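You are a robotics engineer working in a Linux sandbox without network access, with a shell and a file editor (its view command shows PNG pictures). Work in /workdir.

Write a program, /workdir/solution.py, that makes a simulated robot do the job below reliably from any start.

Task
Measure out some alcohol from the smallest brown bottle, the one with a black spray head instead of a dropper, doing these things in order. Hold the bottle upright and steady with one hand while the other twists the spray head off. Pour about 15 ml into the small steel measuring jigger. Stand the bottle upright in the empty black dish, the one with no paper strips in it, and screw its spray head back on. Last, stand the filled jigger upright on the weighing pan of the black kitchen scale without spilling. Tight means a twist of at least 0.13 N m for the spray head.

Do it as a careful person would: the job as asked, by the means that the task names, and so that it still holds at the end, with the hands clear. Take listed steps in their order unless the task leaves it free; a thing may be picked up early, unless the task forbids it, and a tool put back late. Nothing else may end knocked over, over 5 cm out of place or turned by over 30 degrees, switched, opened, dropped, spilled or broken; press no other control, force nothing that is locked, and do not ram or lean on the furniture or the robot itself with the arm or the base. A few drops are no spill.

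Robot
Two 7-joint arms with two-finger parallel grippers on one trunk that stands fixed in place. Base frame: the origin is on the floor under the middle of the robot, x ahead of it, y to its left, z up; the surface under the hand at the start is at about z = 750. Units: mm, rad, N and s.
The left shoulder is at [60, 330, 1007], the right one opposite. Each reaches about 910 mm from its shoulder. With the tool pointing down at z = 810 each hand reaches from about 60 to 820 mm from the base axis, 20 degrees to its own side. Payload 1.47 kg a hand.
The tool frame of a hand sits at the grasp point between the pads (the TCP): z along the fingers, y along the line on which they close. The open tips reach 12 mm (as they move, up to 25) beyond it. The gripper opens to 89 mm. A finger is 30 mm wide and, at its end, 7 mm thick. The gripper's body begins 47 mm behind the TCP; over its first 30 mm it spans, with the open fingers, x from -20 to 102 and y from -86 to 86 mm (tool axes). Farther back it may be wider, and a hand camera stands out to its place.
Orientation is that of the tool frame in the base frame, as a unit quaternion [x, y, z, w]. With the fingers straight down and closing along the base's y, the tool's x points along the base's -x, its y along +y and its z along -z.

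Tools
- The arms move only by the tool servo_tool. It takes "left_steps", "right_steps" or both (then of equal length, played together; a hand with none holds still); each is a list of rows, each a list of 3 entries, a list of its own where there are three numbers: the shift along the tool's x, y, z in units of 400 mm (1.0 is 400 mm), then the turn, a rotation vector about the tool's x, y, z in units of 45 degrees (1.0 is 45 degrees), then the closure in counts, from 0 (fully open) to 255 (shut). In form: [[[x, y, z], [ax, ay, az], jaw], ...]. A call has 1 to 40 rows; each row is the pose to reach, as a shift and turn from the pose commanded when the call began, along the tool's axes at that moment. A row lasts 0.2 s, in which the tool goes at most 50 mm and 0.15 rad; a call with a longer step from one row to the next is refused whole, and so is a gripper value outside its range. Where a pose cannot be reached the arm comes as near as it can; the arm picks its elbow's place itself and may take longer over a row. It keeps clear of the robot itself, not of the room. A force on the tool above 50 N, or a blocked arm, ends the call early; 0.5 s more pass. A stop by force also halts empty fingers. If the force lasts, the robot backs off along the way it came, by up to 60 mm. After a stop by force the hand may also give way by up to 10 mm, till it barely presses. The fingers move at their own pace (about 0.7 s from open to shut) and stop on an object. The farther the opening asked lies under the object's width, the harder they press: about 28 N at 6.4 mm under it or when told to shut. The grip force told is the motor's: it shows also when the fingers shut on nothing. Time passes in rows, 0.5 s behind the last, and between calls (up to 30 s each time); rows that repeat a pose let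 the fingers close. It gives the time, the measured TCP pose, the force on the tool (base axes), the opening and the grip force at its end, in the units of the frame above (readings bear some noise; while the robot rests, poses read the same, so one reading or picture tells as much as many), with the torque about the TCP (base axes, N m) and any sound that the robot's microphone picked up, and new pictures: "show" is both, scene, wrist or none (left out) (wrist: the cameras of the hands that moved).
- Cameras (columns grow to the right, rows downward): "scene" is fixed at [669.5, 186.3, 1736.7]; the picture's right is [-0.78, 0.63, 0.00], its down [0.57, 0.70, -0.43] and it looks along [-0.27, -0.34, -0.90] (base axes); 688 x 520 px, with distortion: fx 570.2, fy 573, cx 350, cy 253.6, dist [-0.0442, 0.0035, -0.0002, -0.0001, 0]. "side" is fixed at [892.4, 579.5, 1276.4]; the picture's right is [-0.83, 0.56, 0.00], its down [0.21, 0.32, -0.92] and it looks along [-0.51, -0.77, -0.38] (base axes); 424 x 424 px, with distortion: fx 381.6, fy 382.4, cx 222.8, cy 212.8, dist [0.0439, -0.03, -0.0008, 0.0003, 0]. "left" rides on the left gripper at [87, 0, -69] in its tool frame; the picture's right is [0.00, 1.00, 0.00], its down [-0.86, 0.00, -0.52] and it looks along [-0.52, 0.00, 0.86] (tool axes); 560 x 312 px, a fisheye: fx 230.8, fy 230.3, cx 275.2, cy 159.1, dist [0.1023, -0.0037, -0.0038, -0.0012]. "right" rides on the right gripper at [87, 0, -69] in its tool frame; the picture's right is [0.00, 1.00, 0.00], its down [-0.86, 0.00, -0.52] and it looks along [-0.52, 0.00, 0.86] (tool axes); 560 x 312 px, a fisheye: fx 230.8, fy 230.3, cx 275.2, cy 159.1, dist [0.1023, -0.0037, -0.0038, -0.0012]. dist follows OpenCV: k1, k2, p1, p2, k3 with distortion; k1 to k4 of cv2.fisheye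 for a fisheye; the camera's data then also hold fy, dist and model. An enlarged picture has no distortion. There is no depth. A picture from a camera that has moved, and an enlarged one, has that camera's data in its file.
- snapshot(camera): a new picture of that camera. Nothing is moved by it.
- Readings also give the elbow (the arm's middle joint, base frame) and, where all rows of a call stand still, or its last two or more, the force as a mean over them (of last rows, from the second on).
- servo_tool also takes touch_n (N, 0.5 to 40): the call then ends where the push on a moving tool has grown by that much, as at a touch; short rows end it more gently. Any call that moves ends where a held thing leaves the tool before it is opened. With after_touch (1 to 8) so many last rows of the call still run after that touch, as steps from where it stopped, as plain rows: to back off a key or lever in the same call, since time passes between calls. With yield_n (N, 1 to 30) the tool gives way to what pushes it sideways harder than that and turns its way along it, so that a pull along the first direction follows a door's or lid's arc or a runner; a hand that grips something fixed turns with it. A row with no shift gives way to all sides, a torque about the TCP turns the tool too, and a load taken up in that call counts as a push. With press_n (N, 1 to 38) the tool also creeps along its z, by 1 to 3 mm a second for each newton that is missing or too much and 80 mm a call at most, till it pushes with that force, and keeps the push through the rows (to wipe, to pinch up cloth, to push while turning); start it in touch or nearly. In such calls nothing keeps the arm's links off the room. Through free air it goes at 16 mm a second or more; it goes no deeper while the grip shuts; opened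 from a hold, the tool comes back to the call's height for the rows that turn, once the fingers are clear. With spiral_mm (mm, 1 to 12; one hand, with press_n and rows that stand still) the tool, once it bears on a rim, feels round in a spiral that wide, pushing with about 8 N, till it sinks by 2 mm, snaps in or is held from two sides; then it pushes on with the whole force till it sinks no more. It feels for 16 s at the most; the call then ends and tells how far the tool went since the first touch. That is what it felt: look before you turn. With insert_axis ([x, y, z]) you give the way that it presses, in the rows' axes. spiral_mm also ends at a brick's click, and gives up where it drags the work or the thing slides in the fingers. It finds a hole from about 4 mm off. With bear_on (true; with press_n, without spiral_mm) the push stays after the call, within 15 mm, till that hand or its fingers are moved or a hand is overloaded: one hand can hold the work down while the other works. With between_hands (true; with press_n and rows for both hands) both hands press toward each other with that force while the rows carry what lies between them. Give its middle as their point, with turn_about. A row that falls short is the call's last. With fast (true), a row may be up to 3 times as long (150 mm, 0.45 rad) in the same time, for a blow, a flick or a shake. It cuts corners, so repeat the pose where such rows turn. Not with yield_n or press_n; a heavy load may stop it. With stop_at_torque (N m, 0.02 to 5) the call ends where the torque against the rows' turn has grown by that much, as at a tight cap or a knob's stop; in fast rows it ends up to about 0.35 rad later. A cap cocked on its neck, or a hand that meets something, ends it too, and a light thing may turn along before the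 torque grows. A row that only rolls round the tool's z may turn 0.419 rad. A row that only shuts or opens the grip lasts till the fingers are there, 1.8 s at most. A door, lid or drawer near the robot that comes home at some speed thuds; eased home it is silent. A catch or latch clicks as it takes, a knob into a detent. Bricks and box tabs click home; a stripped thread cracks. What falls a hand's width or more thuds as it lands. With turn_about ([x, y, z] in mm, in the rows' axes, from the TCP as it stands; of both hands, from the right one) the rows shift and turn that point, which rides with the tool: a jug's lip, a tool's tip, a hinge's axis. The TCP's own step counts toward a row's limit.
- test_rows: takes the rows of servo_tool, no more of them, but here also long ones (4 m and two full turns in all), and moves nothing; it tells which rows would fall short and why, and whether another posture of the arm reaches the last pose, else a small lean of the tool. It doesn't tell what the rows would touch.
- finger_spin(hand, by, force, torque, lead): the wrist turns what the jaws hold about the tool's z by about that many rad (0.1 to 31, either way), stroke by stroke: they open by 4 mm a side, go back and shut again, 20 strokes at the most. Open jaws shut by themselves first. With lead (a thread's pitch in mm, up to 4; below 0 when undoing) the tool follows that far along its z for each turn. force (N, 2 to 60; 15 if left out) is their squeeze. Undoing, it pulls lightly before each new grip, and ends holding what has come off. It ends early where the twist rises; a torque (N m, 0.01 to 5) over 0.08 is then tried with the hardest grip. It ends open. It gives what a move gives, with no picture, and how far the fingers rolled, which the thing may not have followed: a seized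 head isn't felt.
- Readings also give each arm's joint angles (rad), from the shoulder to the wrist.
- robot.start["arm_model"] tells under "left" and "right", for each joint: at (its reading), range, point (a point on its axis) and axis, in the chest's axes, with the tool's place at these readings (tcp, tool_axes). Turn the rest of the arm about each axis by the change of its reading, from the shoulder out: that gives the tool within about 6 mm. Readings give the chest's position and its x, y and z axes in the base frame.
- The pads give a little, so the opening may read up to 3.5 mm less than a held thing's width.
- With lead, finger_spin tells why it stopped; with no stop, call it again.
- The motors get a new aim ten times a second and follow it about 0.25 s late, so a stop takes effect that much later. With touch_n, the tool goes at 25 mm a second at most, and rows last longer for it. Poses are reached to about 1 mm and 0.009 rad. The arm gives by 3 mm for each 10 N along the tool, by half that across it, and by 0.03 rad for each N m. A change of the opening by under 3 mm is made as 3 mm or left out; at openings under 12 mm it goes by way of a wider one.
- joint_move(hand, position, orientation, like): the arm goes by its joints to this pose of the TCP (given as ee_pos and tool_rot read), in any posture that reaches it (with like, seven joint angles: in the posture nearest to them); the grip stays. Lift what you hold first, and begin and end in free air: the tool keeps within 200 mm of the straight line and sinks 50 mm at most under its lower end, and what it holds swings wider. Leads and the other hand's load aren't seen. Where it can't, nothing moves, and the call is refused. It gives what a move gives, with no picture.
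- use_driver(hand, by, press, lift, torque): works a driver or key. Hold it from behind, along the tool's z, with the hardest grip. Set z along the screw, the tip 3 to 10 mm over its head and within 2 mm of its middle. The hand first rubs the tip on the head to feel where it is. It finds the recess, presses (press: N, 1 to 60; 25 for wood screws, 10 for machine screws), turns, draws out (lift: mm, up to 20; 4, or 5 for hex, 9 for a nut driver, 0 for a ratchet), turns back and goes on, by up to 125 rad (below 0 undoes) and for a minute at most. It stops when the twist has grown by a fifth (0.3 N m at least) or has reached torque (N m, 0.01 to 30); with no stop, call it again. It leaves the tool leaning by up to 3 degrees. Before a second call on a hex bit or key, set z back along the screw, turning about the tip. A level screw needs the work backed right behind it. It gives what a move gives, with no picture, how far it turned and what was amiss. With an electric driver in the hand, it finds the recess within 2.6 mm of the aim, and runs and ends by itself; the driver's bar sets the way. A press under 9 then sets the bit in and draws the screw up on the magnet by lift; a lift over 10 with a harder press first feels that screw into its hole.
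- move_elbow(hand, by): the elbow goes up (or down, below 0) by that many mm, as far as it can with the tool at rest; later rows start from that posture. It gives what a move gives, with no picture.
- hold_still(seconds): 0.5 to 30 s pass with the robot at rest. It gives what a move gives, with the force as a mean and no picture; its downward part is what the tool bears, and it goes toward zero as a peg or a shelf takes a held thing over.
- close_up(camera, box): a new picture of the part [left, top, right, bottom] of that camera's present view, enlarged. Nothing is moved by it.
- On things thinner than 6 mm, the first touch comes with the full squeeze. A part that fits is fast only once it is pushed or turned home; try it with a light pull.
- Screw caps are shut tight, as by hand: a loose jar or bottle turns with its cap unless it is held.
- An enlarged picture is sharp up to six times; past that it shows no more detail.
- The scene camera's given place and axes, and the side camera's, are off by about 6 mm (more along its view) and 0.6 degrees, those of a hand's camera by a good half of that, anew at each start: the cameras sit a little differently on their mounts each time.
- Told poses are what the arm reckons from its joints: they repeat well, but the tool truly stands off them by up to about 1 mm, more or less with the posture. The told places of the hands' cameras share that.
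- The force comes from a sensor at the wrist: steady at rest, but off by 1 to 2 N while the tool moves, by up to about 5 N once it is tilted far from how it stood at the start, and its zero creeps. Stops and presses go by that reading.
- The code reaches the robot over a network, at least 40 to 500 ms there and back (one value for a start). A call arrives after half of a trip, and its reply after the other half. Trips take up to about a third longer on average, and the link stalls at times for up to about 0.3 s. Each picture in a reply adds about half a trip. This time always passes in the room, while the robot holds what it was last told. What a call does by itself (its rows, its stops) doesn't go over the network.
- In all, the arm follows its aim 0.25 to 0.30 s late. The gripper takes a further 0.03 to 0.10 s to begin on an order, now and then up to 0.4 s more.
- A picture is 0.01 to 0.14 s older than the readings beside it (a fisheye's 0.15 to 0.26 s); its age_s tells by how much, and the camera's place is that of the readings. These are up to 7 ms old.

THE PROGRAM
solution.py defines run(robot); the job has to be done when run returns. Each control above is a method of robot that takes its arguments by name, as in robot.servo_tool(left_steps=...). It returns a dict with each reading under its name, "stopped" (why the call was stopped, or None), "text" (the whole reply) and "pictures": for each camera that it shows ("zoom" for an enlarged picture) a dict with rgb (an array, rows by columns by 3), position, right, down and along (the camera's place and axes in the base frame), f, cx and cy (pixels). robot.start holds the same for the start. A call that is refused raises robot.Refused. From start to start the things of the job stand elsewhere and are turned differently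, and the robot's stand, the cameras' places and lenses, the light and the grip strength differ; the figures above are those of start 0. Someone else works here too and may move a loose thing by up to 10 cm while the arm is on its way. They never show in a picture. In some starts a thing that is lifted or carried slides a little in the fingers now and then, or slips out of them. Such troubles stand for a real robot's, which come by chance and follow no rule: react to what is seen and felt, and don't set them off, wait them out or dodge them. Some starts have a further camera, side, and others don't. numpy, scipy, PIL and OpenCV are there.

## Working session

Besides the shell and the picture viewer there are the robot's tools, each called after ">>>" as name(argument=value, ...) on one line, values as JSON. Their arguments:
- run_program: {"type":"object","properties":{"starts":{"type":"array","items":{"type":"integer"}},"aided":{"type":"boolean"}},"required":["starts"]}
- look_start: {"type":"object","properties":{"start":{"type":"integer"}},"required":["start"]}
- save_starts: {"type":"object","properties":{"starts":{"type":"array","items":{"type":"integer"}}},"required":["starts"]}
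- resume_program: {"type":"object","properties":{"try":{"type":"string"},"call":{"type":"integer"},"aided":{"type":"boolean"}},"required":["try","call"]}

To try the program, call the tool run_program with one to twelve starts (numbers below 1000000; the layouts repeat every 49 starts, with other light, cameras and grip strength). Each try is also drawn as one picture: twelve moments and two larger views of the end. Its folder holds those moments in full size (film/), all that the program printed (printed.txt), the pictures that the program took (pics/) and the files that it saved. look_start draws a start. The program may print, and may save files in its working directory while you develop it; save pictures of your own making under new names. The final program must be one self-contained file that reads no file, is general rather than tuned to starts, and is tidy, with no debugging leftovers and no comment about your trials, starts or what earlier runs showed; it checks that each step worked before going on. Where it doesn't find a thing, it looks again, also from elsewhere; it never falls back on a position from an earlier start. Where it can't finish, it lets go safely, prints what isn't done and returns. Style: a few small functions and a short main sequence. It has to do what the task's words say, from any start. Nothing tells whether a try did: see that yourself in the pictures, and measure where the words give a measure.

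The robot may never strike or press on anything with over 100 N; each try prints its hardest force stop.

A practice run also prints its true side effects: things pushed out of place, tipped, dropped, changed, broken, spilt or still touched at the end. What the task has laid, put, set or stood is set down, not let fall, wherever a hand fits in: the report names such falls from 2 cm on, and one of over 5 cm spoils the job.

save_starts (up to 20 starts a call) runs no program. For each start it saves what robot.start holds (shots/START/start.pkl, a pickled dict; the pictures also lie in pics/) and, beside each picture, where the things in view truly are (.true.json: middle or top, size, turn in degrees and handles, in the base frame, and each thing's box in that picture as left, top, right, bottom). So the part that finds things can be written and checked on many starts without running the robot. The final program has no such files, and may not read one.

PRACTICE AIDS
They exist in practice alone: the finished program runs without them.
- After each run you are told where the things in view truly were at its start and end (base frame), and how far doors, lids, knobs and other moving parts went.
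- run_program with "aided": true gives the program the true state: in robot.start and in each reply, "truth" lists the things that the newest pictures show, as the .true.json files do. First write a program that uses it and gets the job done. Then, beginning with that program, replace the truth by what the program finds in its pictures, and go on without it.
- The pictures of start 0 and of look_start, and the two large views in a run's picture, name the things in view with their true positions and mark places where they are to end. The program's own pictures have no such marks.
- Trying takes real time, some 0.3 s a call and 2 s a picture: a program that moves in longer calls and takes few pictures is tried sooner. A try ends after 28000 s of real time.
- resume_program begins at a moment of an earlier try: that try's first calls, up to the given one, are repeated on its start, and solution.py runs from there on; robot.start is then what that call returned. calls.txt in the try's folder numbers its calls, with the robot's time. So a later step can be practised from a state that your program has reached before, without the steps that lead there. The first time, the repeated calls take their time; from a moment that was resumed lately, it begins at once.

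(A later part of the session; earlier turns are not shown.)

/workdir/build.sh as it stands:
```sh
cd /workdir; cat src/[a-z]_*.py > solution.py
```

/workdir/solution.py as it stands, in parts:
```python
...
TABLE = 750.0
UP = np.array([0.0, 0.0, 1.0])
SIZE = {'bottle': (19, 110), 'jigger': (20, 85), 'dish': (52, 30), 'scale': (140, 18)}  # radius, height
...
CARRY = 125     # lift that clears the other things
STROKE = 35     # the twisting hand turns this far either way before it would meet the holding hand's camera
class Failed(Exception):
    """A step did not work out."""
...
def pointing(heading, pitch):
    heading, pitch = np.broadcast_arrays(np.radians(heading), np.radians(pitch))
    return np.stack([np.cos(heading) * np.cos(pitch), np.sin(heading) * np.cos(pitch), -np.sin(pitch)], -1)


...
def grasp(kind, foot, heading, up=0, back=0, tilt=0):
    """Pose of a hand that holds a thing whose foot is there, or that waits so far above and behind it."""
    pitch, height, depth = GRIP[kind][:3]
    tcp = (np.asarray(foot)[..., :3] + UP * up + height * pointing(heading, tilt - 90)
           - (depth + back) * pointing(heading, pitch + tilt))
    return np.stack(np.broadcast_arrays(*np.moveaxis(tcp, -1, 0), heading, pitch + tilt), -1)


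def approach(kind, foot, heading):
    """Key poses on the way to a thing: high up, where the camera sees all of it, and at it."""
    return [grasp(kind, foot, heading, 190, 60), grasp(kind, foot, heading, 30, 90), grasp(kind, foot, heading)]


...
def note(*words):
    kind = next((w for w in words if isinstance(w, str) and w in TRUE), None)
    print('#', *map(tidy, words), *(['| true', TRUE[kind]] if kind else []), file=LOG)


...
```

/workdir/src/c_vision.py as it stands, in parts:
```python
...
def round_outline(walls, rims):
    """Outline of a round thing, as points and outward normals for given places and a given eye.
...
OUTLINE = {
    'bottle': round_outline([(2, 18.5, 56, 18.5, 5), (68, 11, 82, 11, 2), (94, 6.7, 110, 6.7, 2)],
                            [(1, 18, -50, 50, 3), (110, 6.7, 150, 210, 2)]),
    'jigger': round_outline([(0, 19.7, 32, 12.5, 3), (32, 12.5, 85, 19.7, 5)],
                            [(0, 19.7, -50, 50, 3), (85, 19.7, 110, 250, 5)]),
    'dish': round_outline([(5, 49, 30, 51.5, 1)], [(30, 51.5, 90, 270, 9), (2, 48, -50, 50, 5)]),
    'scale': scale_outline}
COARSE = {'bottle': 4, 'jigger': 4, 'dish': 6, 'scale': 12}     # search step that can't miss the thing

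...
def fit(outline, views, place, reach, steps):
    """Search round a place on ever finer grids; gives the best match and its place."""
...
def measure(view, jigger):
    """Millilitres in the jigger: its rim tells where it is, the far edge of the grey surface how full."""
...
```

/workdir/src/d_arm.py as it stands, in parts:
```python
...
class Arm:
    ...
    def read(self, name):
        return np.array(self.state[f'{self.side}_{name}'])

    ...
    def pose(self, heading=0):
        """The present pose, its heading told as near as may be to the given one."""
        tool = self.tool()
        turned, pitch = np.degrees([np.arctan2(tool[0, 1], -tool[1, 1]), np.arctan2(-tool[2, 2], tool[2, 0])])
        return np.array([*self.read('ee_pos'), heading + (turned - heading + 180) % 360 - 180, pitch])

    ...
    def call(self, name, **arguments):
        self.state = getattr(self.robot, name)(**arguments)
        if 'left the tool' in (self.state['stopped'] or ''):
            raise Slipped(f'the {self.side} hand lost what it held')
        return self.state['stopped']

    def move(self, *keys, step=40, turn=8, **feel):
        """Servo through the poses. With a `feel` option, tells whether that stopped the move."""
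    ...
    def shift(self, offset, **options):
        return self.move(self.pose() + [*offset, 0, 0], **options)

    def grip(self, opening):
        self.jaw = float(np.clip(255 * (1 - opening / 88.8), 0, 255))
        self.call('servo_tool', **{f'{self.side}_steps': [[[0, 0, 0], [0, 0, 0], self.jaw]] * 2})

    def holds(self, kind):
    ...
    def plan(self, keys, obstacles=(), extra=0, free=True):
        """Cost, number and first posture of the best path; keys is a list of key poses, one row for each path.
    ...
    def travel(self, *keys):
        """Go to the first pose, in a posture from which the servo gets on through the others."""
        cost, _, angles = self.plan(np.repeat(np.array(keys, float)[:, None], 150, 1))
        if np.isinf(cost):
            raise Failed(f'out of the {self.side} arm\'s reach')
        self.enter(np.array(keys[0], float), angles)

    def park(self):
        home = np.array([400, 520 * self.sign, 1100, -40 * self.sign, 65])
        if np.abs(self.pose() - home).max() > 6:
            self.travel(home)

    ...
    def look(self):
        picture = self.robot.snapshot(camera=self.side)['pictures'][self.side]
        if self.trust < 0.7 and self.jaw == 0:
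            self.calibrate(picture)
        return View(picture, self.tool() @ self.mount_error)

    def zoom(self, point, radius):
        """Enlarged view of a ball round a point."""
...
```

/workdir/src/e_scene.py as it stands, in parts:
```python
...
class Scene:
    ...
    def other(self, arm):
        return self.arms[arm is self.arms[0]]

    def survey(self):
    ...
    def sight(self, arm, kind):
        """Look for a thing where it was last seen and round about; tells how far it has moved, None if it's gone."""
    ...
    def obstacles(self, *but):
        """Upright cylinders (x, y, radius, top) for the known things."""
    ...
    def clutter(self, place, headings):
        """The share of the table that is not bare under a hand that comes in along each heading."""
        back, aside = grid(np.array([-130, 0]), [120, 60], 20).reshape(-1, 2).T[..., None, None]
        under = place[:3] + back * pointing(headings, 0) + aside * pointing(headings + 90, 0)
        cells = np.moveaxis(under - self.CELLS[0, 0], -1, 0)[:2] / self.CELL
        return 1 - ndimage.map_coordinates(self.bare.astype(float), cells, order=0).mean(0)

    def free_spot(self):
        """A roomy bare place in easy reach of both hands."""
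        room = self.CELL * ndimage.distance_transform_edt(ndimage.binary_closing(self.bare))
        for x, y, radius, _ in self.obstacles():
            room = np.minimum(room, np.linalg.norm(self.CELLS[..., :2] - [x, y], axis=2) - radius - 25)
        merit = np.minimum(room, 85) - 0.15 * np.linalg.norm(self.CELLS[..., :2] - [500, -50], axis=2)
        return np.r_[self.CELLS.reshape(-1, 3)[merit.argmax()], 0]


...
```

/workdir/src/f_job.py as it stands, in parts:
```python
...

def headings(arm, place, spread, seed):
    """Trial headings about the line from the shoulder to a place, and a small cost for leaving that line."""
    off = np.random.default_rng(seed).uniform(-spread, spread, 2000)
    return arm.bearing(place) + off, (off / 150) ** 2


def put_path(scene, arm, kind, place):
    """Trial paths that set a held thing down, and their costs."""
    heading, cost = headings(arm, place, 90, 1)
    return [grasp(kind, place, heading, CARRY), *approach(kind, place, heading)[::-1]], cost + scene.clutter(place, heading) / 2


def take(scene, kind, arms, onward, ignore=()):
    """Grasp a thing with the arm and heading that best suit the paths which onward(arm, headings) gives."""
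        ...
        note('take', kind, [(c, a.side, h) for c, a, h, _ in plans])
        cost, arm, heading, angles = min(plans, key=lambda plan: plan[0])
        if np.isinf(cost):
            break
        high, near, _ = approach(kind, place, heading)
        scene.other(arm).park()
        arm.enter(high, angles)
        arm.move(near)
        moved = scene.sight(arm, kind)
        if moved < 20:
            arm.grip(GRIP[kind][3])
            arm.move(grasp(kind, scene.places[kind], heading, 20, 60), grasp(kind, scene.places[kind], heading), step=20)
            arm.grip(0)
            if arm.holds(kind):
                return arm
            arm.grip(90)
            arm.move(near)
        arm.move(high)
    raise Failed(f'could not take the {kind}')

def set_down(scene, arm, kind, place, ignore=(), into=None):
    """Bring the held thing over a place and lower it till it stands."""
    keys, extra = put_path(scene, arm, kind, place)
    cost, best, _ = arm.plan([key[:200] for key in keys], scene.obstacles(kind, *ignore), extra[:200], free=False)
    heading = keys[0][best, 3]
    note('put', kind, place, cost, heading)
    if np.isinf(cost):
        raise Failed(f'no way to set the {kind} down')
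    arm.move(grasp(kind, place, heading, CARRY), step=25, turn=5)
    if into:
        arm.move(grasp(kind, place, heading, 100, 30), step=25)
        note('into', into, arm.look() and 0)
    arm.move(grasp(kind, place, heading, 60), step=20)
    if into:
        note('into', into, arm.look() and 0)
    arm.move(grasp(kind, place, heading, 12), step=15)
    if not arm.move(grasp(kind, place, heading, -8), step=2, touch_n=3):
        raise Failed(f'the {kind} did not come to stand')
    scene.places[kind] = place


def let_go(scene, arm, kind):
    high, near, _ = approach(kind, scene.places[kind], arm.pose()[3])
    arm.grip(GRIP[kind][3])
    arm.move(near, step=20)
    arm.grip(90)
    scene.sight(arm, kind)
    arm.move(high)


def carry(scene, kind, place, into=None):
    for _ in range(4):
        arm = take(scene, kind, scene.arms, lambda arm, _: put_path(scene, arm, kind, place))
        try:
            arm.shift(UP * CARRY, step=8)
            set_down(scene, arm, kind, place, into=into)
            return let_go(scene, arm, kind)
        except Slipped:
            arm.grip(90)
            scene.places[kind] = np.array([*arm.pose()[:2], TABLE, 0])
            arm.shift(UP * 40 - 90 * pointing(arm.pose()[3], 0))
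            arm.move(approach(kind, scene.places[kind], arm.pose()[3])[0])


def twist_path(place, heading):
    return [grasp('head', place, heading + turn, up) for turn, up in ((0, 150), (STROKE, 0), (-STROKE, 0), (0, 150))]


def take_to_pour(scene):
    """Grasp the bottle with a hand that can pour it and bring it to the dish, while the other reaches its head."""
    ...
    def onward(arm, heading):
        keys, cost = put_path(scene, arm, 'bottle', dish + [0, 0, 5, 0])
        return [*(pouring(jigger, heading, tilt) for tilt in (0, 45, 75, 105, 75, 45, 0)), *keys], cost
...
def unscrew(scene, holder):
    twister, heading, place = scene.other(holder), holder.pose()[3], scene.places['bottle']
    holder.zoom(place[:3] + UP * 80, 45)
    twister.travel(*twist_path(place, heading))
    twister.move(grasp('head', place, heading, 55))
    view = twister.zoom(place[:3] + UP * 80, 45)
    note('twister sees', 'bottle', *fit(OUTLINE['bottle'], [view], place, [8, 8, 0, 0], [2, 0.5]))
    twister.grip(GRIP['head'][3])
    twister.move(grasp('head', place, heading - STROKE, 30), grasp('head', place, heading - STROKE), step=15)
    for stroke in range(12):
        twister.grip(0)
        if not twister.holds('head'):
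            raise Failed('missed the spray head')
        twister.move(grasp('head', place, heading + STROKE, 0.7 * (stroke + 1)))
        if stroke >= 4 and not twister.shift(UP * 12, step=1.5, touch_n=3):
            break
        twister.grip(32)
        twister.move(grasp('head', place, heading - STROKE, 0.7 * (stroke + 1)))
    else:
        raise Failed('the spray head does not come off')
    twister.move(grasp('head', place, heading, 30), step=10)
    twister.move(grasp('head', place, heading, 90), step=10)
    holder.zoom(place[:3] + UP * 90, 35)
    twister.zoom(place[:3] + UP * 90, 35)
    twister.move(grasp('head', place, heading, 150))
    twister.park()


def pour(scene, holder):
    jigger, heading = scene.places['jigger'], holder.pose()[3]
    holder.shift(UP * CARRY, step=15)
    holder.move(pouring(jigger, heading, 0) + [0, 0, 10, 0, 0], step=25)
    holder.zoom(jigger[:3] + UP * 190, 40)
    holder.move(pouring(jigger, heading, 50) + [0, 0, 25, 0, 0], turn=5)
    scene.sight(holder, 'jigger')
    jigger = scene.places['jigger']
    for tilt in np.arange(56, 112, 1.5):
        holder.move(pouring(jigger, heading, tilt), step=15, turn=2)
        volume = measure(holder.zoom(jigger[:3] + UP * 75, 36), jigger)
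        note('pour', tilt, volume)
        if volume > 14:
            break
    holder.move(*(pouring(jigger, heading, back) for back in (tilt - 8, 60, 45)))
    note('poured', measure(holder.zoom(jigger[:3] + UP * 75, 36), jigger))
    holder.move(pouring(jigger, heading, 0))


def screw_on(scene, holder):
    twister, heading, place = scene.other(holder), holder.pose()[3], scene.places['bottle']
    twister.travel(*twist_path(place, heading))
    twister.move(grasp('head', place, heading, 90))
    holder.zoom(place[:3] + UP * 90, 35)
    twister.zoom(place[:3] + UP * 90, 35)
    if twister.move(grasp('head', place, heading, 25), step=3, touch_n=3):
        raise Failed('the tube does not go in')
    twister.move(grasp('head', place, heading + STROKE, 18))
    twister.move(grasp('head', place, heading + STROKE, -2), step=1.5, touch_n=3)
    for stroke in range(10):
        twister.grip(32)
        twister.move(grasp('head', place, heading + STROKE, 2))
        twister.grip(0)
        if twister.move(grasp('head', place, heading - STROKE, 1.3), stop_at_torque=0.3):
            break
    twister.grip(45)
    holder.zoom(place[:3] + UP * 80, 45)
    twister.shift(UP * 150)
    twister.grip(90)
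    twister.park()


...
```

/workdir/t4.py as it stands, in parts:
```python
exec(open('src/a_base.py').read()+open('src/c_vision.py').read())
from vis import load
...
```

View /workdir/v/a.png

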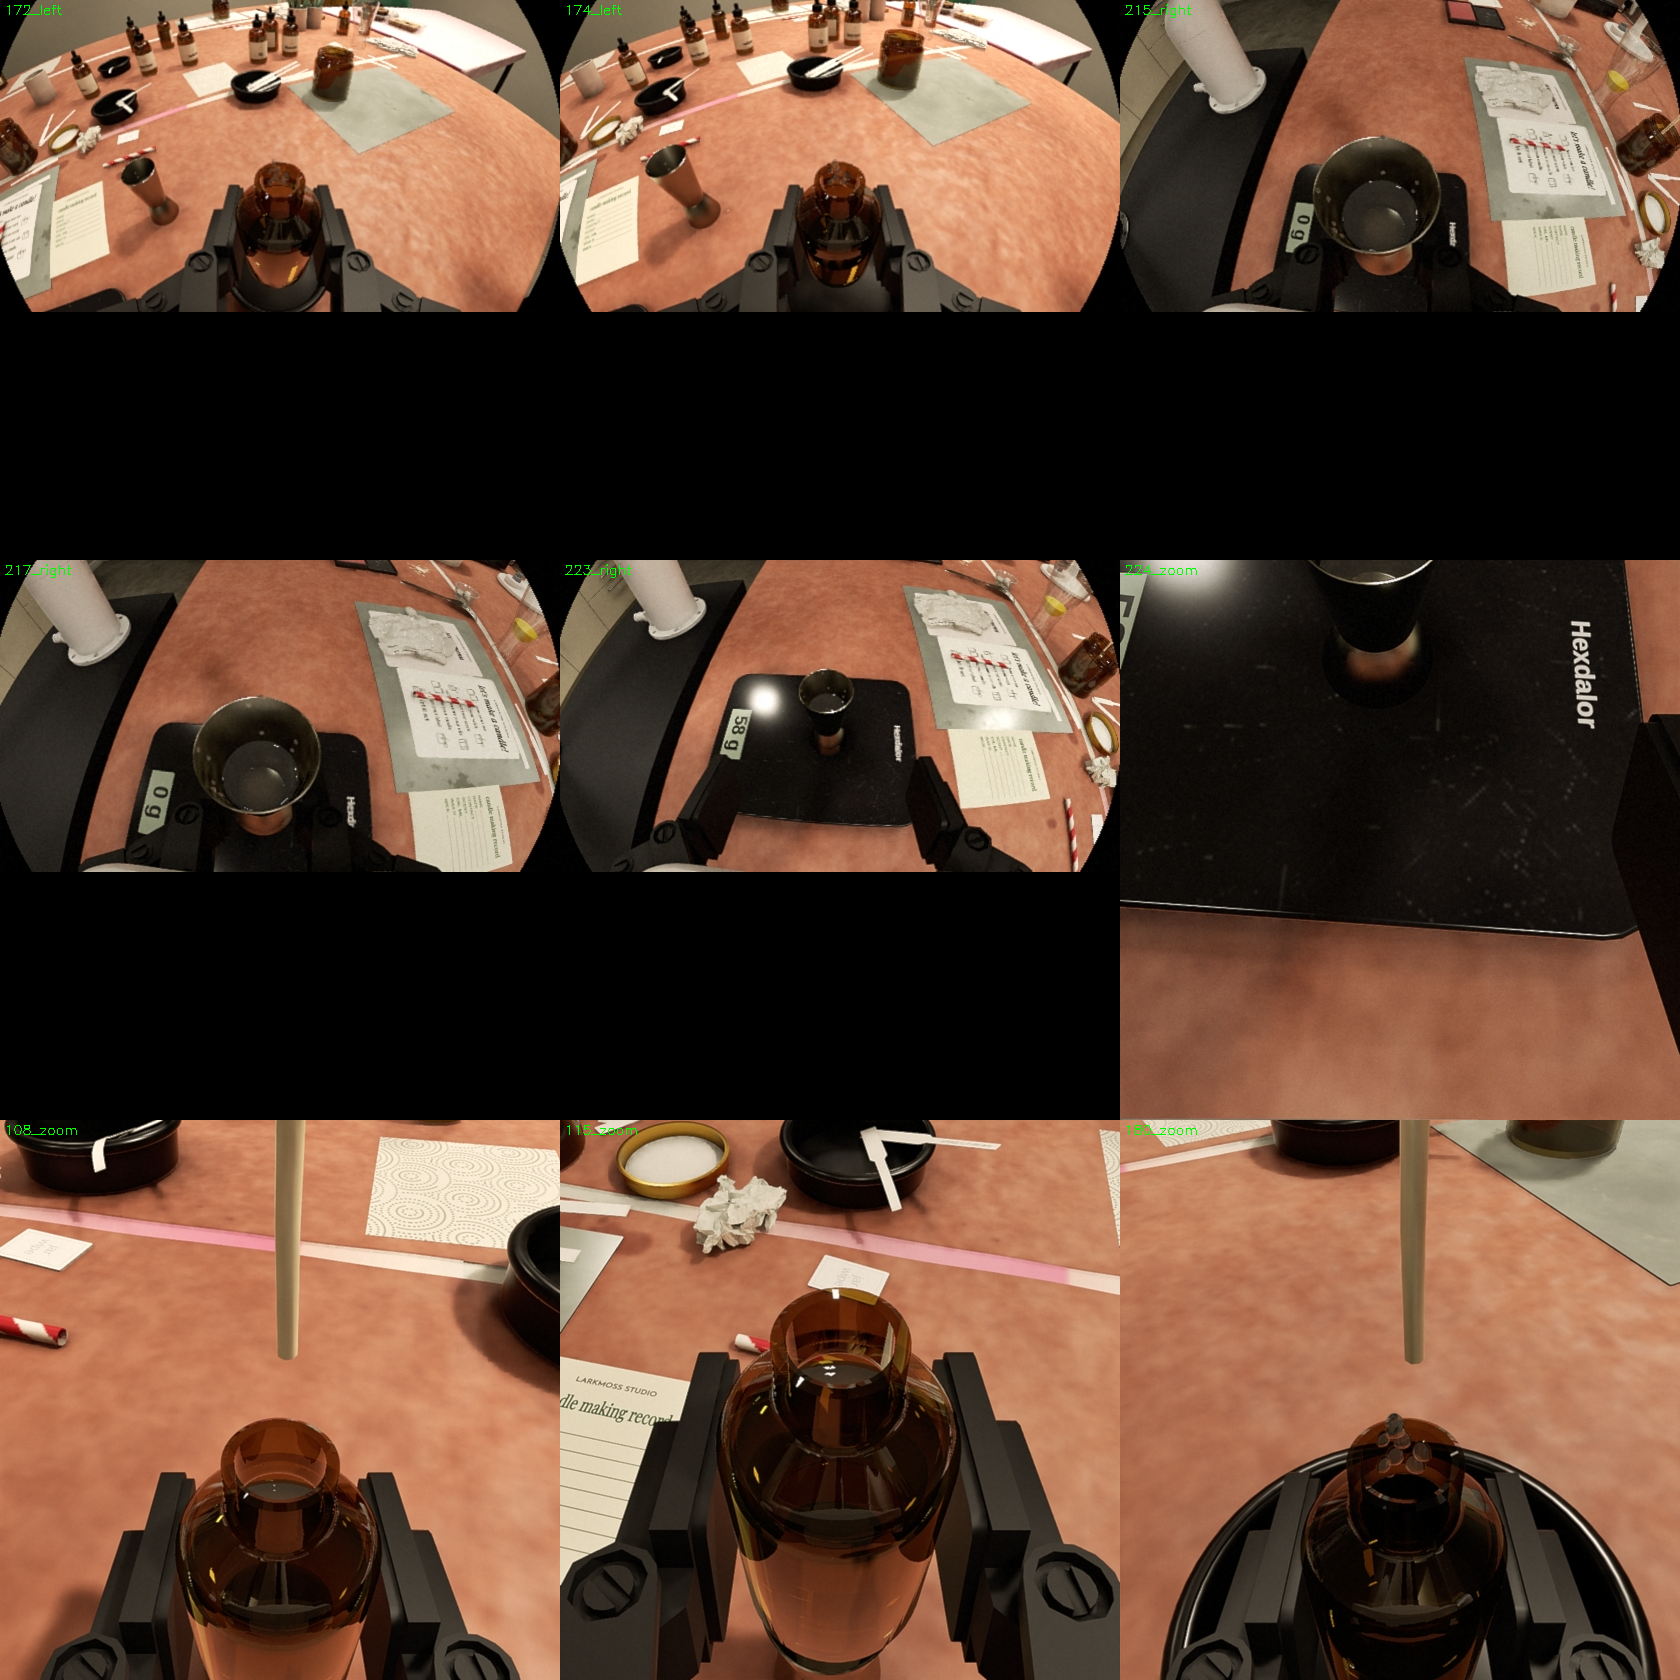

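```bash
cd /workdir && python - <<'EOF'
import re
p='src/f_job.py'; s=open(p).read()
a=s.index('def set_down'); b=s.index('def let_go')
s=s[:a]+'''def set_down(scene, arm, kind, onto):
    """Bring the held thing over the place it is to go, look at that place, and lower the thing till it stands."""
    for _ in range(3):
        place = scene.target(onto)
        keys, extra = put_path(scene, arm, kind, place)
        cost, best, _ = arm.plan([key[:200] for key in keys], scene.obstacles(kind, onto), extra[:200], free=False)
        heading = keys[0][best, 3]
        note('put', kind, place, cost, heading)
        if np.isinf(cost):
            raise Failed(f'no way to set the {kind} down')
        for key in keys[:2] if onto in SIZE else keys[:1]:
            arm.move(key[best], step=25, turn=5)
        if onto not in SIZE or scene.sight(arm, onto) < 25:
            break
        arm.move(keys[0][best], step=25)
    place = scene.target(onto)
    arm.move(grasp(kind, place, heading, 55), grasp(kind, place, heading, 22), step=15)
    if not arm.move(grasp(kind, place, heading, -8), step=2, touch_n=3):
        raise Failed(f'the {kind} did not come to stand')
    scene.places[kind] = place


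'''+s[b:]
s=s.replace("return [grasp(kind, place, heading, CARRY), *approach(kind, place, heading)[::-1]], cost + scene.clutter(place, heading) / 2",
"high, near, there = approach(kind, place, heading)\n    return [grasp(kind, place, heading, CARRY, 30), near, there, near, high], cost + scene.clutter(place, heading) / 2")
s=s.replace('''def carry(scene, kind, place, into=None):
    for _ in range(4):
        arm = take(scene, kind, scene.arms, lambda arm, _: put_path(scene, arm, kind, place))''','''def carry(scene, kind, onto):
    for _ in range(4):
        arm = take(scene, kind, scene.arms, lambda arm, _: put_path(scene, arm, kind, scene.target(onto)))''')
s=s.replace("set_down(scene, arm, kind, place, into=into)","set_down(scene, arm, kind, onto)")
s=s.replace("put_path(scene, arm, 'bottle', dish + [0, 0, 5, 0])","put_path(scene, arm, 'bottle', scene.target('dish'))")
s=s.replace('''    holder.zoom(place[:3] + UP * 80, 45)
    twister.travel(*twist_path(place, heading))
    twister.move(grasp('head', place, heading, 55))
    view = twister.zoom(place[:3] + UP * 80, 45)
    note('twister sees', 'bottle', *fit(OUTLINE['bottle'], [view], place, [8, 8, 0, 0], [2, 0.5]))
''','''    twister.travel(*twist_path(place, heading))
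''')
s=s.replace('''    twister.move(grasp('head', place, heading, 90), step=10)
    holder.zoom(place[:3] + UP * 90, 35)
    twister.zoom(place[:3] + UP * 90, 35)
    twister.move(grasp('head', place, heading, 150))
''','''    twister.move(grasp('head', place, heading, 150), step=10)
    find_neck(scene, holder)
''')
s=s.replace("    holder.zoom(jigger[:3] + UP * 190, 40)\n","")
s=s.replace("np.arange(56, 112, 1.5)","np.arange(59, 112, 1.5)")
s=s.replace("    note('poured', measure(holder.zoom(jigger[:3] + UP * 75, 36), jigger))\n","")
a=s.index('def screw_on')
s=s[:a]+'''def find_neck(scene, holder):
    place = scene.places['bottle']
    score, seen = fit(NECK, [holder.zoom(place[:3] + UP * 80, 25)], place, [10, 10, 0, 0], [1, 0.3])
    note('neck', 'bottle', score, seen, place)
    return seen if score > 0.4 else place


def thread_tube(twister, place, heading):
    """Lower the dip tube into the neck; it is bent, so its tip may have to be tried a little to the side."""
    for offset in PROBES:
        twister.move(grasp('head', place + offset, heading, 82), step=15)
        if not twister.move(grasp('head', place + offset, heading, 50), grasp('head', place, heading, 35),
                            grasp('head', place, heading, 22), step=3, touch_n=3):
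            return
        twister.shift(UP * 12)
    raise Failed('the dip tube does not go into the bottle')


def seat_collar(twister, place, heading):
    """Feel round the neck's rim till the collar sinks onto the thread."""
    for offset in PROBES[:7]:
        twister.move(grasp('head', place + offset, heading, 21), step=5)
        twister.move(grasp('head', place + offset, heading, -3), step=1.5, touch_n=3)
        rim = twister.pose()[2]
        if rim < grasp('head', place, heading, 5)[2]:
            return
        twister.stay(press_n=5, spiral_mm=3)
        if twister.pose()[2] < rim - 5:
            return
        twister.shift(UP * 8)
    raise Failed('the spray head does not sit on the neck')


def screw_on(scene, holder):
    twister, heading = scene.other(holder), holder.pose()[3]
    holder.grip(46)
    holder.grip(0)
    place = find_neck(scene, holder)
    twister.travel(*twist_path(place, heading))
    thread_tube(twister, place, heading)
    seat_collar(twister, place, heading + STROKE)
    place[:2], turned = twister.pose()[:2], 0
    scene.places['bottle'] = place
    for stroke in range(10):
        tight = twister.move(twister.pose(heading) + [0, 0, -0.5, -2 * STROKE, 0], turn=4, stop_at_torque=0.3)
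        turned += heading + STROKE - twister.pose(heading)[3]
        twister.grip(32)
        if tight:
            break
        twister.move(grasp('head', place, heading + STROKE, 1.5))
        twister.grip(0)
    note('turned', turned, tight)
    twister.grip(45)
    twister.shift(UP * 150)
    twister.grip(90)
    twister.park()


def run(robot):
    scene = Scene(robot)
    scene.survey()
    carry(scene, 'jigger', 'table')
    carry(scene, 'bottle', 'table')
    holder = take_to_pour(scene)
    unscrew(scene, holder)
    pour(scene, holder)
    set_down(scene, holder, 'bottle', 'dish')
    screw_on(scene, holder)
    let_go(scene, holder, 'bottle')
    carry(scene, 'jigger', 'scale')
    for arm in scene.arms:
        arm.park()


'''
s=s.replace('''    scene.sight(arm, kind)
    arm.move(high)
''','''    if scene.places[kind][2] > TABLE + 10:
        note('final', measure(arm.zoom(scene.places[kind][:3] + UP * 75, 36), scene.places[kind]))
        arm.look()
    else:
        scene.sight(arm, kind)
    arm.move(high)
''')
open(p,'w').write(s)

p='src/e_scene.py'; s=open(p).read()
s=s.replace('''    def free_spot(self):''','''    def target(self, onto):
        """Where the foot of a thing goes that is stood in the dish, on the scale's pan or on the table."""
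        if onto == 'dish':
            return self.places[onto] + [0, 0, 5, 0]
        return self.places[onto] + [15, 0, 18, 0] if onto == 'scale' else self.free_spot()

    def free_spot(self):''')
open(p,'w').write(s)
p='src/d_arm.py'; s=open(p).read()
s=s.replace('''    def grip(self, opening):
        self.jaw = float(np.clip(255 * (1 - opening / 88.8), 0, 255))
        self.call('servo_tool', **{f'{self.side}_steps': [[[0, 0, 0], [0, 0, 0], self.jaw]] * 2})
''','''    def stay(self, **feel):
        self.call('servo_tool', **{f'{self.side}_steps': [[[0, 0, 0], [0, 0, 0], self.jaw]] * 2}, **feel)

    def grip(self, opening):
        self.jaw = float(np.clip(255 * (1 - opening / 88.8), 0, 255))
        self.stay()
''')
open(p,'w').write(s)
p='src/c_vision.py'; s=open(p).read()
s=s.replace("COARSE = {","NECK = round_outline([], [(80, 9, 105, 255, 21)])\nCOARSE = {")
open(p,'w').write(s)
p='src/f_job.py'; s=open(p).read()
s=s.replace('''def headings(''','''PROBES = [np.array([*(far * pointing(turn, 0)), 0]) for far, count in ((0, 1), (3.5, 6), (7, 9))
          for turn in np.arange(count) * 360 / count]


def headings(''',1)
open(p,'w').write(s)
EOF
sh build.sh; python -c "import ast;ast.parse(open('/workdir/solution.py').read())"
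```

```text
(no output)
```

>>> run_program(starts=[0,1,2,3,4,5], aided=true)

```text
start 0: the program ran to its end; ended at 111 s after 57 calls; force stops 0; side effects: spray tipped; picture: runs/029_start0/film.png
truly, at the start (base frame, mm): spray bottle middle [725.0, -194.0, 790.0], turned -50.0 degrees; jigger middle [768.0, -117.0, 793.0], turned 130.0 degrees; empty dish middle [425.0, -166.0, 765.0], turned -12.0 degrees; kitchen scale pan top [388.0, 80.0, 768.0], turned -90.0 degrees; kitchen scale middle [370.0, 80.0, 759.0], turned -90.0 degrees; kitchen scale tare button middle [284.0, 25.0, 769.0], slid to -0.0 (shut 0.0, open 2.0); spray button middle [725.0, -194.0, 854.0], slid to -0.0 (shut 0.0, open 4.0)
truly, at the end (base frame, mm): spray bottle middle [691.0, -148.0, 768.0], turned 40.0 degrees; jigger middle [562.0, -70.0, 793.0], turned 152.0 degrees; empty dish middle [425.0, -166.0, 765.0], turned -12.0 degrees; kitchen scale pan top [388.0, 80.0, 768.0], turned -90.0 degrees; candle jar middle [689.0, -451.0, 798.0], turned -20.0 degrees; scent strip middle [733.0, -349.0, 783.0], turned -120.0 degrees; scent strip middle [762.0, -353.0, 779.0], turned -100.0 degrees; metal sheet middle [629.0, -538.0, 751.0], turned -93.0 degrees; scent strip middle [775.0, -355.0, 780.0], turned -97.0 degrees; dish with the black cherry strip middle [768.0, -311.0, 765.0], turned -90.0 degrees; scent strip middle [789.0, -327.0, 755.0], turned -112.0 degrees; dropper cap middle [919.0, -391.0, 825.0], turned -98.0 degrees; dropper cap middle [923.0, -495.0, 825.0], turned -113.0 degrees; scent bottle middle [919.0, -391.0, 806.0], turned -98.0 degrees; scent bottle middle [923.0, -495.0, 806.0], turned -113.0 degrees; dropper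 cap middle [986.0, -465.0, 825.0], turned 159.0 degrees
truly, parts that move: kitchen scale tare button slides from 0 (shut) to 2 (open) mm: -0 at the start, -0 to -0 on the way, -0 at the end; spray button slides from 0 (shut) to 4 (open) mm: -0 at the start, -0 to -0 on the way, -0 at the end
FAILED could not take the bottle

start 1: the program ran to its end; ended at 118 s after 50 calls; force stops 0; side effects: jigger tipped; jigger is still touched; picture: runs/029_start1/film.png
truly, at the start (base frame, mm): spray bottle middle [775.0, -144.0, 790.0], turned -50.0 degrees; jigger middle [773.0, 98.0, 793.0], turned -90.0 degrees; empty dish middle [465.0, -346.0, 765.0], turned -38.0 degrees; kitchen scale pan top [438.0, 130.0, 768.0], turned -90.0 degrees; kitchen scale tare button middle [334.0, 75.0, 769.0], slid to -0.0 (shut 0.0, open 2.0); kitchen scale middle [420.0, 130.0, 759.0], turned -90.0 degrees
truly, at the end (base frame, mm): spray bottle middle [620.0, -30.0, 790.0], turned 3.0 degrees; jigger middle [541.0, -57.0, 769.0], turned -93.0 degrees; empty dish middle [465.0, -346.0, 765.0], turned -38.0 degrees; kitchen scale pan top [438.0, 130.0, 768.0], turned -90.0 degrees; spray head middle [620.0, -30.0, 801.0], turned 3.0 degrees; spray button middle [620.0, -30.0, 854.0], slid to -0.0 (shut 0.0, open 4.0); paper straw middle [745.0, 16.0, 754.0], turned -92.0 degrees; record card middle [648.0, 114.0, 751.0], turned -88.0 degrees; wipe sachet middle [809.0, 17.0, 751.0], turned 172.0 degrees; crumpled tissue middle [840.0, 98.0, 763.0]; kitchen scale middle [420.0, 130.0, 759.0], turned -90.0 degrees; scent strip middle [903.0, 17.0, 770.0], turned -157.0 degrees; dish with the black cherry strip middle [818.0, -261.0,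 765.0], turned -90.0 degrees; scent strip middle [783.0, -299.0, 783.0], turned -120.0 degrees; kitchen scale tare button middle [334.0, 75.0, 769.0], slid to -0.0 (shut 0.0, open 2.0); scent strip middle [921.0, -9.0, 781.0], turned -121.0 degrees
truly, parts that move: kitchen scale tare button slides from 0 (shut) to 2 (open) mm: -0 at the start, -0 to -0 on the way, -0 at the end; spray button slides from 0 (shut) to 4 (open) mm: -0 at the start, -0 to -0 on the way, -0 at the end
FAILED the left hand could not go where it should

start 2: the program ran to its end; ended at 82 s after 35 calls; force stops 0; side effects: jar front was pushed out of place; picture: runs/029_start2/film.png
truly, at the start (base frame, mm): spray bottle middle [725.0, -144.0, 790.0], turned -50.0 degrees; jigger middle [723.0, 97.0, 793.0], turned -90.0 degrees; empty dish middle [260.0, -138.0, 765.0], turned -125.0 degrees; kitchen scale pan top [388.0, 130.0, 768.0], turned -90.0 degrees; kitchen scale middle [370.0, 130.0, 759.0], turned -90.0 degrees; kitchen scale tare button middle [284.0, 75.0, 769.0], slid to -0.0 (shut 0.0, open 2.0); record card middle [598.0, 114.0, 751.0], turned -88.0 degrees; paper straw middle [611.0, 279.0, 756.0], turned 177.0 degrees
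truly, at the end (base frame, mm): spray bottle middle [725.0, -144.0, 790.0], turned -50.0 degrees; jigger middle [723.0, 97.0, 793.0], turned -90.0 degrees; empty dish middle [260.0, -138.0, 765.0], turned -125.0 degrees; kitchen scale pan top [388.0, 130.0, 768.0], turned -90.0 degrees; spray button middle [725.0, -144.0, 854.0], slid to -0.0 (shut 0.0, open 4.0); paper straw middle [695.0, 16.0, 754.0], turned -92.0 degrees; crumpled tissue middle [790.0, 97.0, 763.0]; wipe sachet middle [759.0, 17.0, 751.0], turned 172.0 degrees; spray head middle [725.0, -144.0, 801.0], turned -50.0 degrees; scent strip middle [853.0, 17.0, 770.0], turned -157.0 degrees; scent strip middle [871.0, -9.0, 781.0], turned -121.0 degrees; dish with the vanilla bean strip middle [870.0, 36.0, 765.0], turned -90.0 degrees; record card middle [598.0, 114.0, 751.0], turned -88.0 degrees; jar lid middle [839.0, 163.0, 756.0], turned -90.0 degrees; scent strip middle [732.0, 241.0, 752.0], turned 95.0 degrees; scent strip middle [777.0, 232.0, 750.0], turned 98.0 degrees
truly, parts that move: kitchen scale tare button slides from 0 (shut) to 2 (open) mm: -0 at the start, -0 to -0 on the way, -0 at the end; spray button slides from 0 (shut) to 4 (open) mm: -0 at the start, -0 to -0 on the way, -0 at the end
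FAILED could not take the jigger

start 3: the program ran to its end; ended at 140 s after 51 calls; force stops 0; side effects: jigger tipped; jigger is still touched; picture: runs/029_start3/film.png
truly, at the start (base frame, mm): spray bottle middle [775.0, -94.0, 790.0], turned -50.0 degrees; jigger middle [851.0, -11.0, 793.0], turned -1.0 degrees; empty dish middle [390.0, -209.0, 765.0], turned -6.0 degrees; kitchen scale pan top [438.0, 180.0, 768.0], turned -90.0 degrees; kitchen scale tare button middle [334.0, 125.0, 769.0], slid to -0.0 (shut 0.0, open 2.0); kitchen scale middle [420.0, 180.0, 759.0], turned -90.0 degrees; record card middle [648.0, 164.0, 751.0], turned -88.0 degrees
truly, at the end (base frame, mm): spray bottle middle [621.0, 0.0, 790.0], turned -4.0 degrees; jigger middle [540.0, -35.0, 770.0], turned 96.0 degrees; empty dish middle [390.0, -209.0, 765.0], turned -6.0 degrees; kitchen scale pan top [438.0, 180.0, 768.0], turned -90.0 degrees; spray head middle [621.0, 0.0, 801.0], turned -4.0 degrees; spray button middle [621.0, 0.0, 854.0], slid to -0.0 (shut 0.0, open 4.0); paper straw middle [745.0, 66.0, 754.0], turned -92.0 degrees; record card middle [648.0, 164.0, 751.0], turned -88.0 degrees; wipe sachet middle [809.0, 67.0, 751.0], turned 172.0 degrees; crumpled tissue middle [840.0, 147.0, 763.0]; kitchen scale middle [420.0, 180.0, 759.0], turned -90.0 degrees; dish with the black cherry strip middle [818.0, -211.0, 765.0], turned -90.0 degrees; scent strip middle [783.0, -249.0, 783.0], turned -120.0 degrees; scent strip middle [903.0, 67.0, 770.0], turned -157.0 degrees; scent strip middle [812.0, -253.0, 779.0], turned -100.0 degrees; scent strip middle [839.0, -227.0, 755.0], turned -112.0 degrees
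truly, parts that move: kitchen scale tare button slides from 0 (shut) to 2 (open) mm: -0 at the start, -0 to -0 on the way, -0 at the end; spray button slides from 0 (shut) to 4 (open) mm: -0 at the start, -0 to -0 on the way, -0 at the end
FAILED the left hand could not go where it should

start 4: the program ran to its end; ended at 143 s after 60 calls; force stops 0; side effects: spray tipped; picture: runs/029_start4/film.png
truly, at the start (base frame, mm): spray bottle middle [725.0, -94.0, 790.0], turned -50.0 degrees; jigger middle [721.0, -33.0, 793.0], turned -88.0 degrees; empty dish middle [393.0, -8.0, 765.0], turned -30.0 degrees; kitchen scale pan top [388.0, 180.0, 768.0], turned -90.0 degrees; kitchen scale middle [370.0, 180.0, 759.0], turned -90.0 degrees; kitchen scale tare button middle [284.0, 125.0, 769.0], slid to -0.0 (shut 0.0, open 2.0)
truly, at the end (base frame, mm): spray bottle middle [771.0, -128.0, 768.0], turned -124.0 degrees; jigger middle [540.0, -73.0, 793.0], turned -113.0 degrees; empty dish middle [393.0, -8.0, 765.0], turned -30.0 degrees; kitchen scale pan top [388.0, 180.0, 768.0], turned -90.0 degrees; candle jar middle [689.0, -351.0, 798.0], turned -20.0 degrees; metal sheet middle [629.0, -438.0, 751.0], turned -93.0 degrees; scent strip middle [733.0, -249.0, 783.0], turned -120.0 degrees; scent strip middle [762.0, -253.0, 779.0], turned -100.0 degrees; scent strip middle [775.0, -255.0, 780.0], turned -97.0 degrees; dish with the black cherry strip middle [768.0, -211.0, 765.0], turned -90.0 degrees; dropper cap middle [923.0, -395.0, 825.0], turned -113.0 degrees; scent strip middle [789.0, -227.0, 755.0], turned -112.0 degrees; dropper cap middle [919.0, -291.0, 825.0], turned -98.0 degrees; scent bottle middle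 [923.0, -395.0, 806.0], turned -113.0 degrees; scent bottle middle [919.0, -291.0, 806.0], turned -98.0 degrees; spray head middle [781.0, -134.0, 768.0], turned -124.0 degrees
truly, parts that move: kitchen scale tare button slides from 0 (shut) to 2 (open) mm: -0 at the start, -0 to -0 on the way, -0 at the end; spray button slides from 0 (shut) to 4 (open) mm: -0 at the start, -0 to -0 on the way, -0 at the end
FAILED could not take the bottle

start 5: the program ran to its end; ended at 109 s after 50 calls; force stops 1, the hardest at 61 N; side effects: jigger is still touched; picture: runs/029_start5/film.png
truly, at the start (base frame, mm): spray bottle middle [725.0, -194.0, 790.0], turned -50.0 degrees; jigger middle [707.0, 58.0, 793.0], turned -25.0 degrees; empty dish middle [315.0, -119.0, 765.0], turned 42.0 degrees; kitchen scale pan top [388.0, 80.0, 768.0], turned -90.0 degrees; kitchen scale middle [370.0, 80.0, 759.0], turned -90.0 degrees; kitchen scale tare button middle [284.0, 25.0, 769.0], slid to -0.0 (shut 0.0, open 2.0); spray button middle [725.0, -194.0, 854.0], slid to -0.0 (shut 0.0, open 4.0); spray head middle [725.0, -194.0, 801.0], turned -50.0 degrees; record card middle [598.0, 64.0, 751.0], turned -88.0 degrees; paper straw middle [611.0, 229.0, 756.0], turned 177.0 degrees
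truly, at the end (base frame, mm): spray bottle middle [650.0, -70.0, 790.0], turned -18.0 degrees; jigger middle [594.0, -103.0, 793.0], turned -12.0 degrees; empty dish middle [315.0, -119.0, 765.0], turned 42.0 degrees; kitchen scale pan top [388.0, 80.0, 768.0], turned -90.0 degrees; spray head middle [650.0, -70.0, 801.0], turned -18.0 degrees; spray button middle [650.0, -70.0, 854.0], slid to -0.0 (shut 0.0, open 4.0); paper straw middle [695.0, -34.0, 754.0], turned -92.0 degrees; wipe sachet middle [759.0, -33.0, 751.0], turned 172.0 degrees; record card middle [598.0, 64.0, 751.0], turned -88.0 degrees; crumpled tissue middle [790.0, 47.0, 763.0]; scent strip middle [853.0, -33.0, 770.0], turned -157.0 degrees; scent strip middle [871.0, -59.0, 781.0], turned -121.0 degrees; dish with the vanilla bean strip middle [870.0, -14.0, 765.0], turned -90.0 degrees; dish with the black cherry strip middle [768.0, -311.0, 765.0], turned -90.0 degrees; scent strip middle [733.0, -349.0, 783.0], turned -120.0 degrees; scent strip middle [762.0, -353.0, 779.0], turned -100.0 degrees
truly, parts that move: kitchen scale tare button slides from 0 (shut) to 2 (open) mm: -0 at the start, -0 to -0 on the way, -0 at the end; spray button slides from 0 (shut) to 4 (open) mm: -0 at the start, -0 to -0 on the way, -0 at the end; dial turns from 0 (shut) to 355 (open) degrees: 0 at the start, 0 to 0 on the way, 0 at the end
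FAILED the left hand could not go where it should
```

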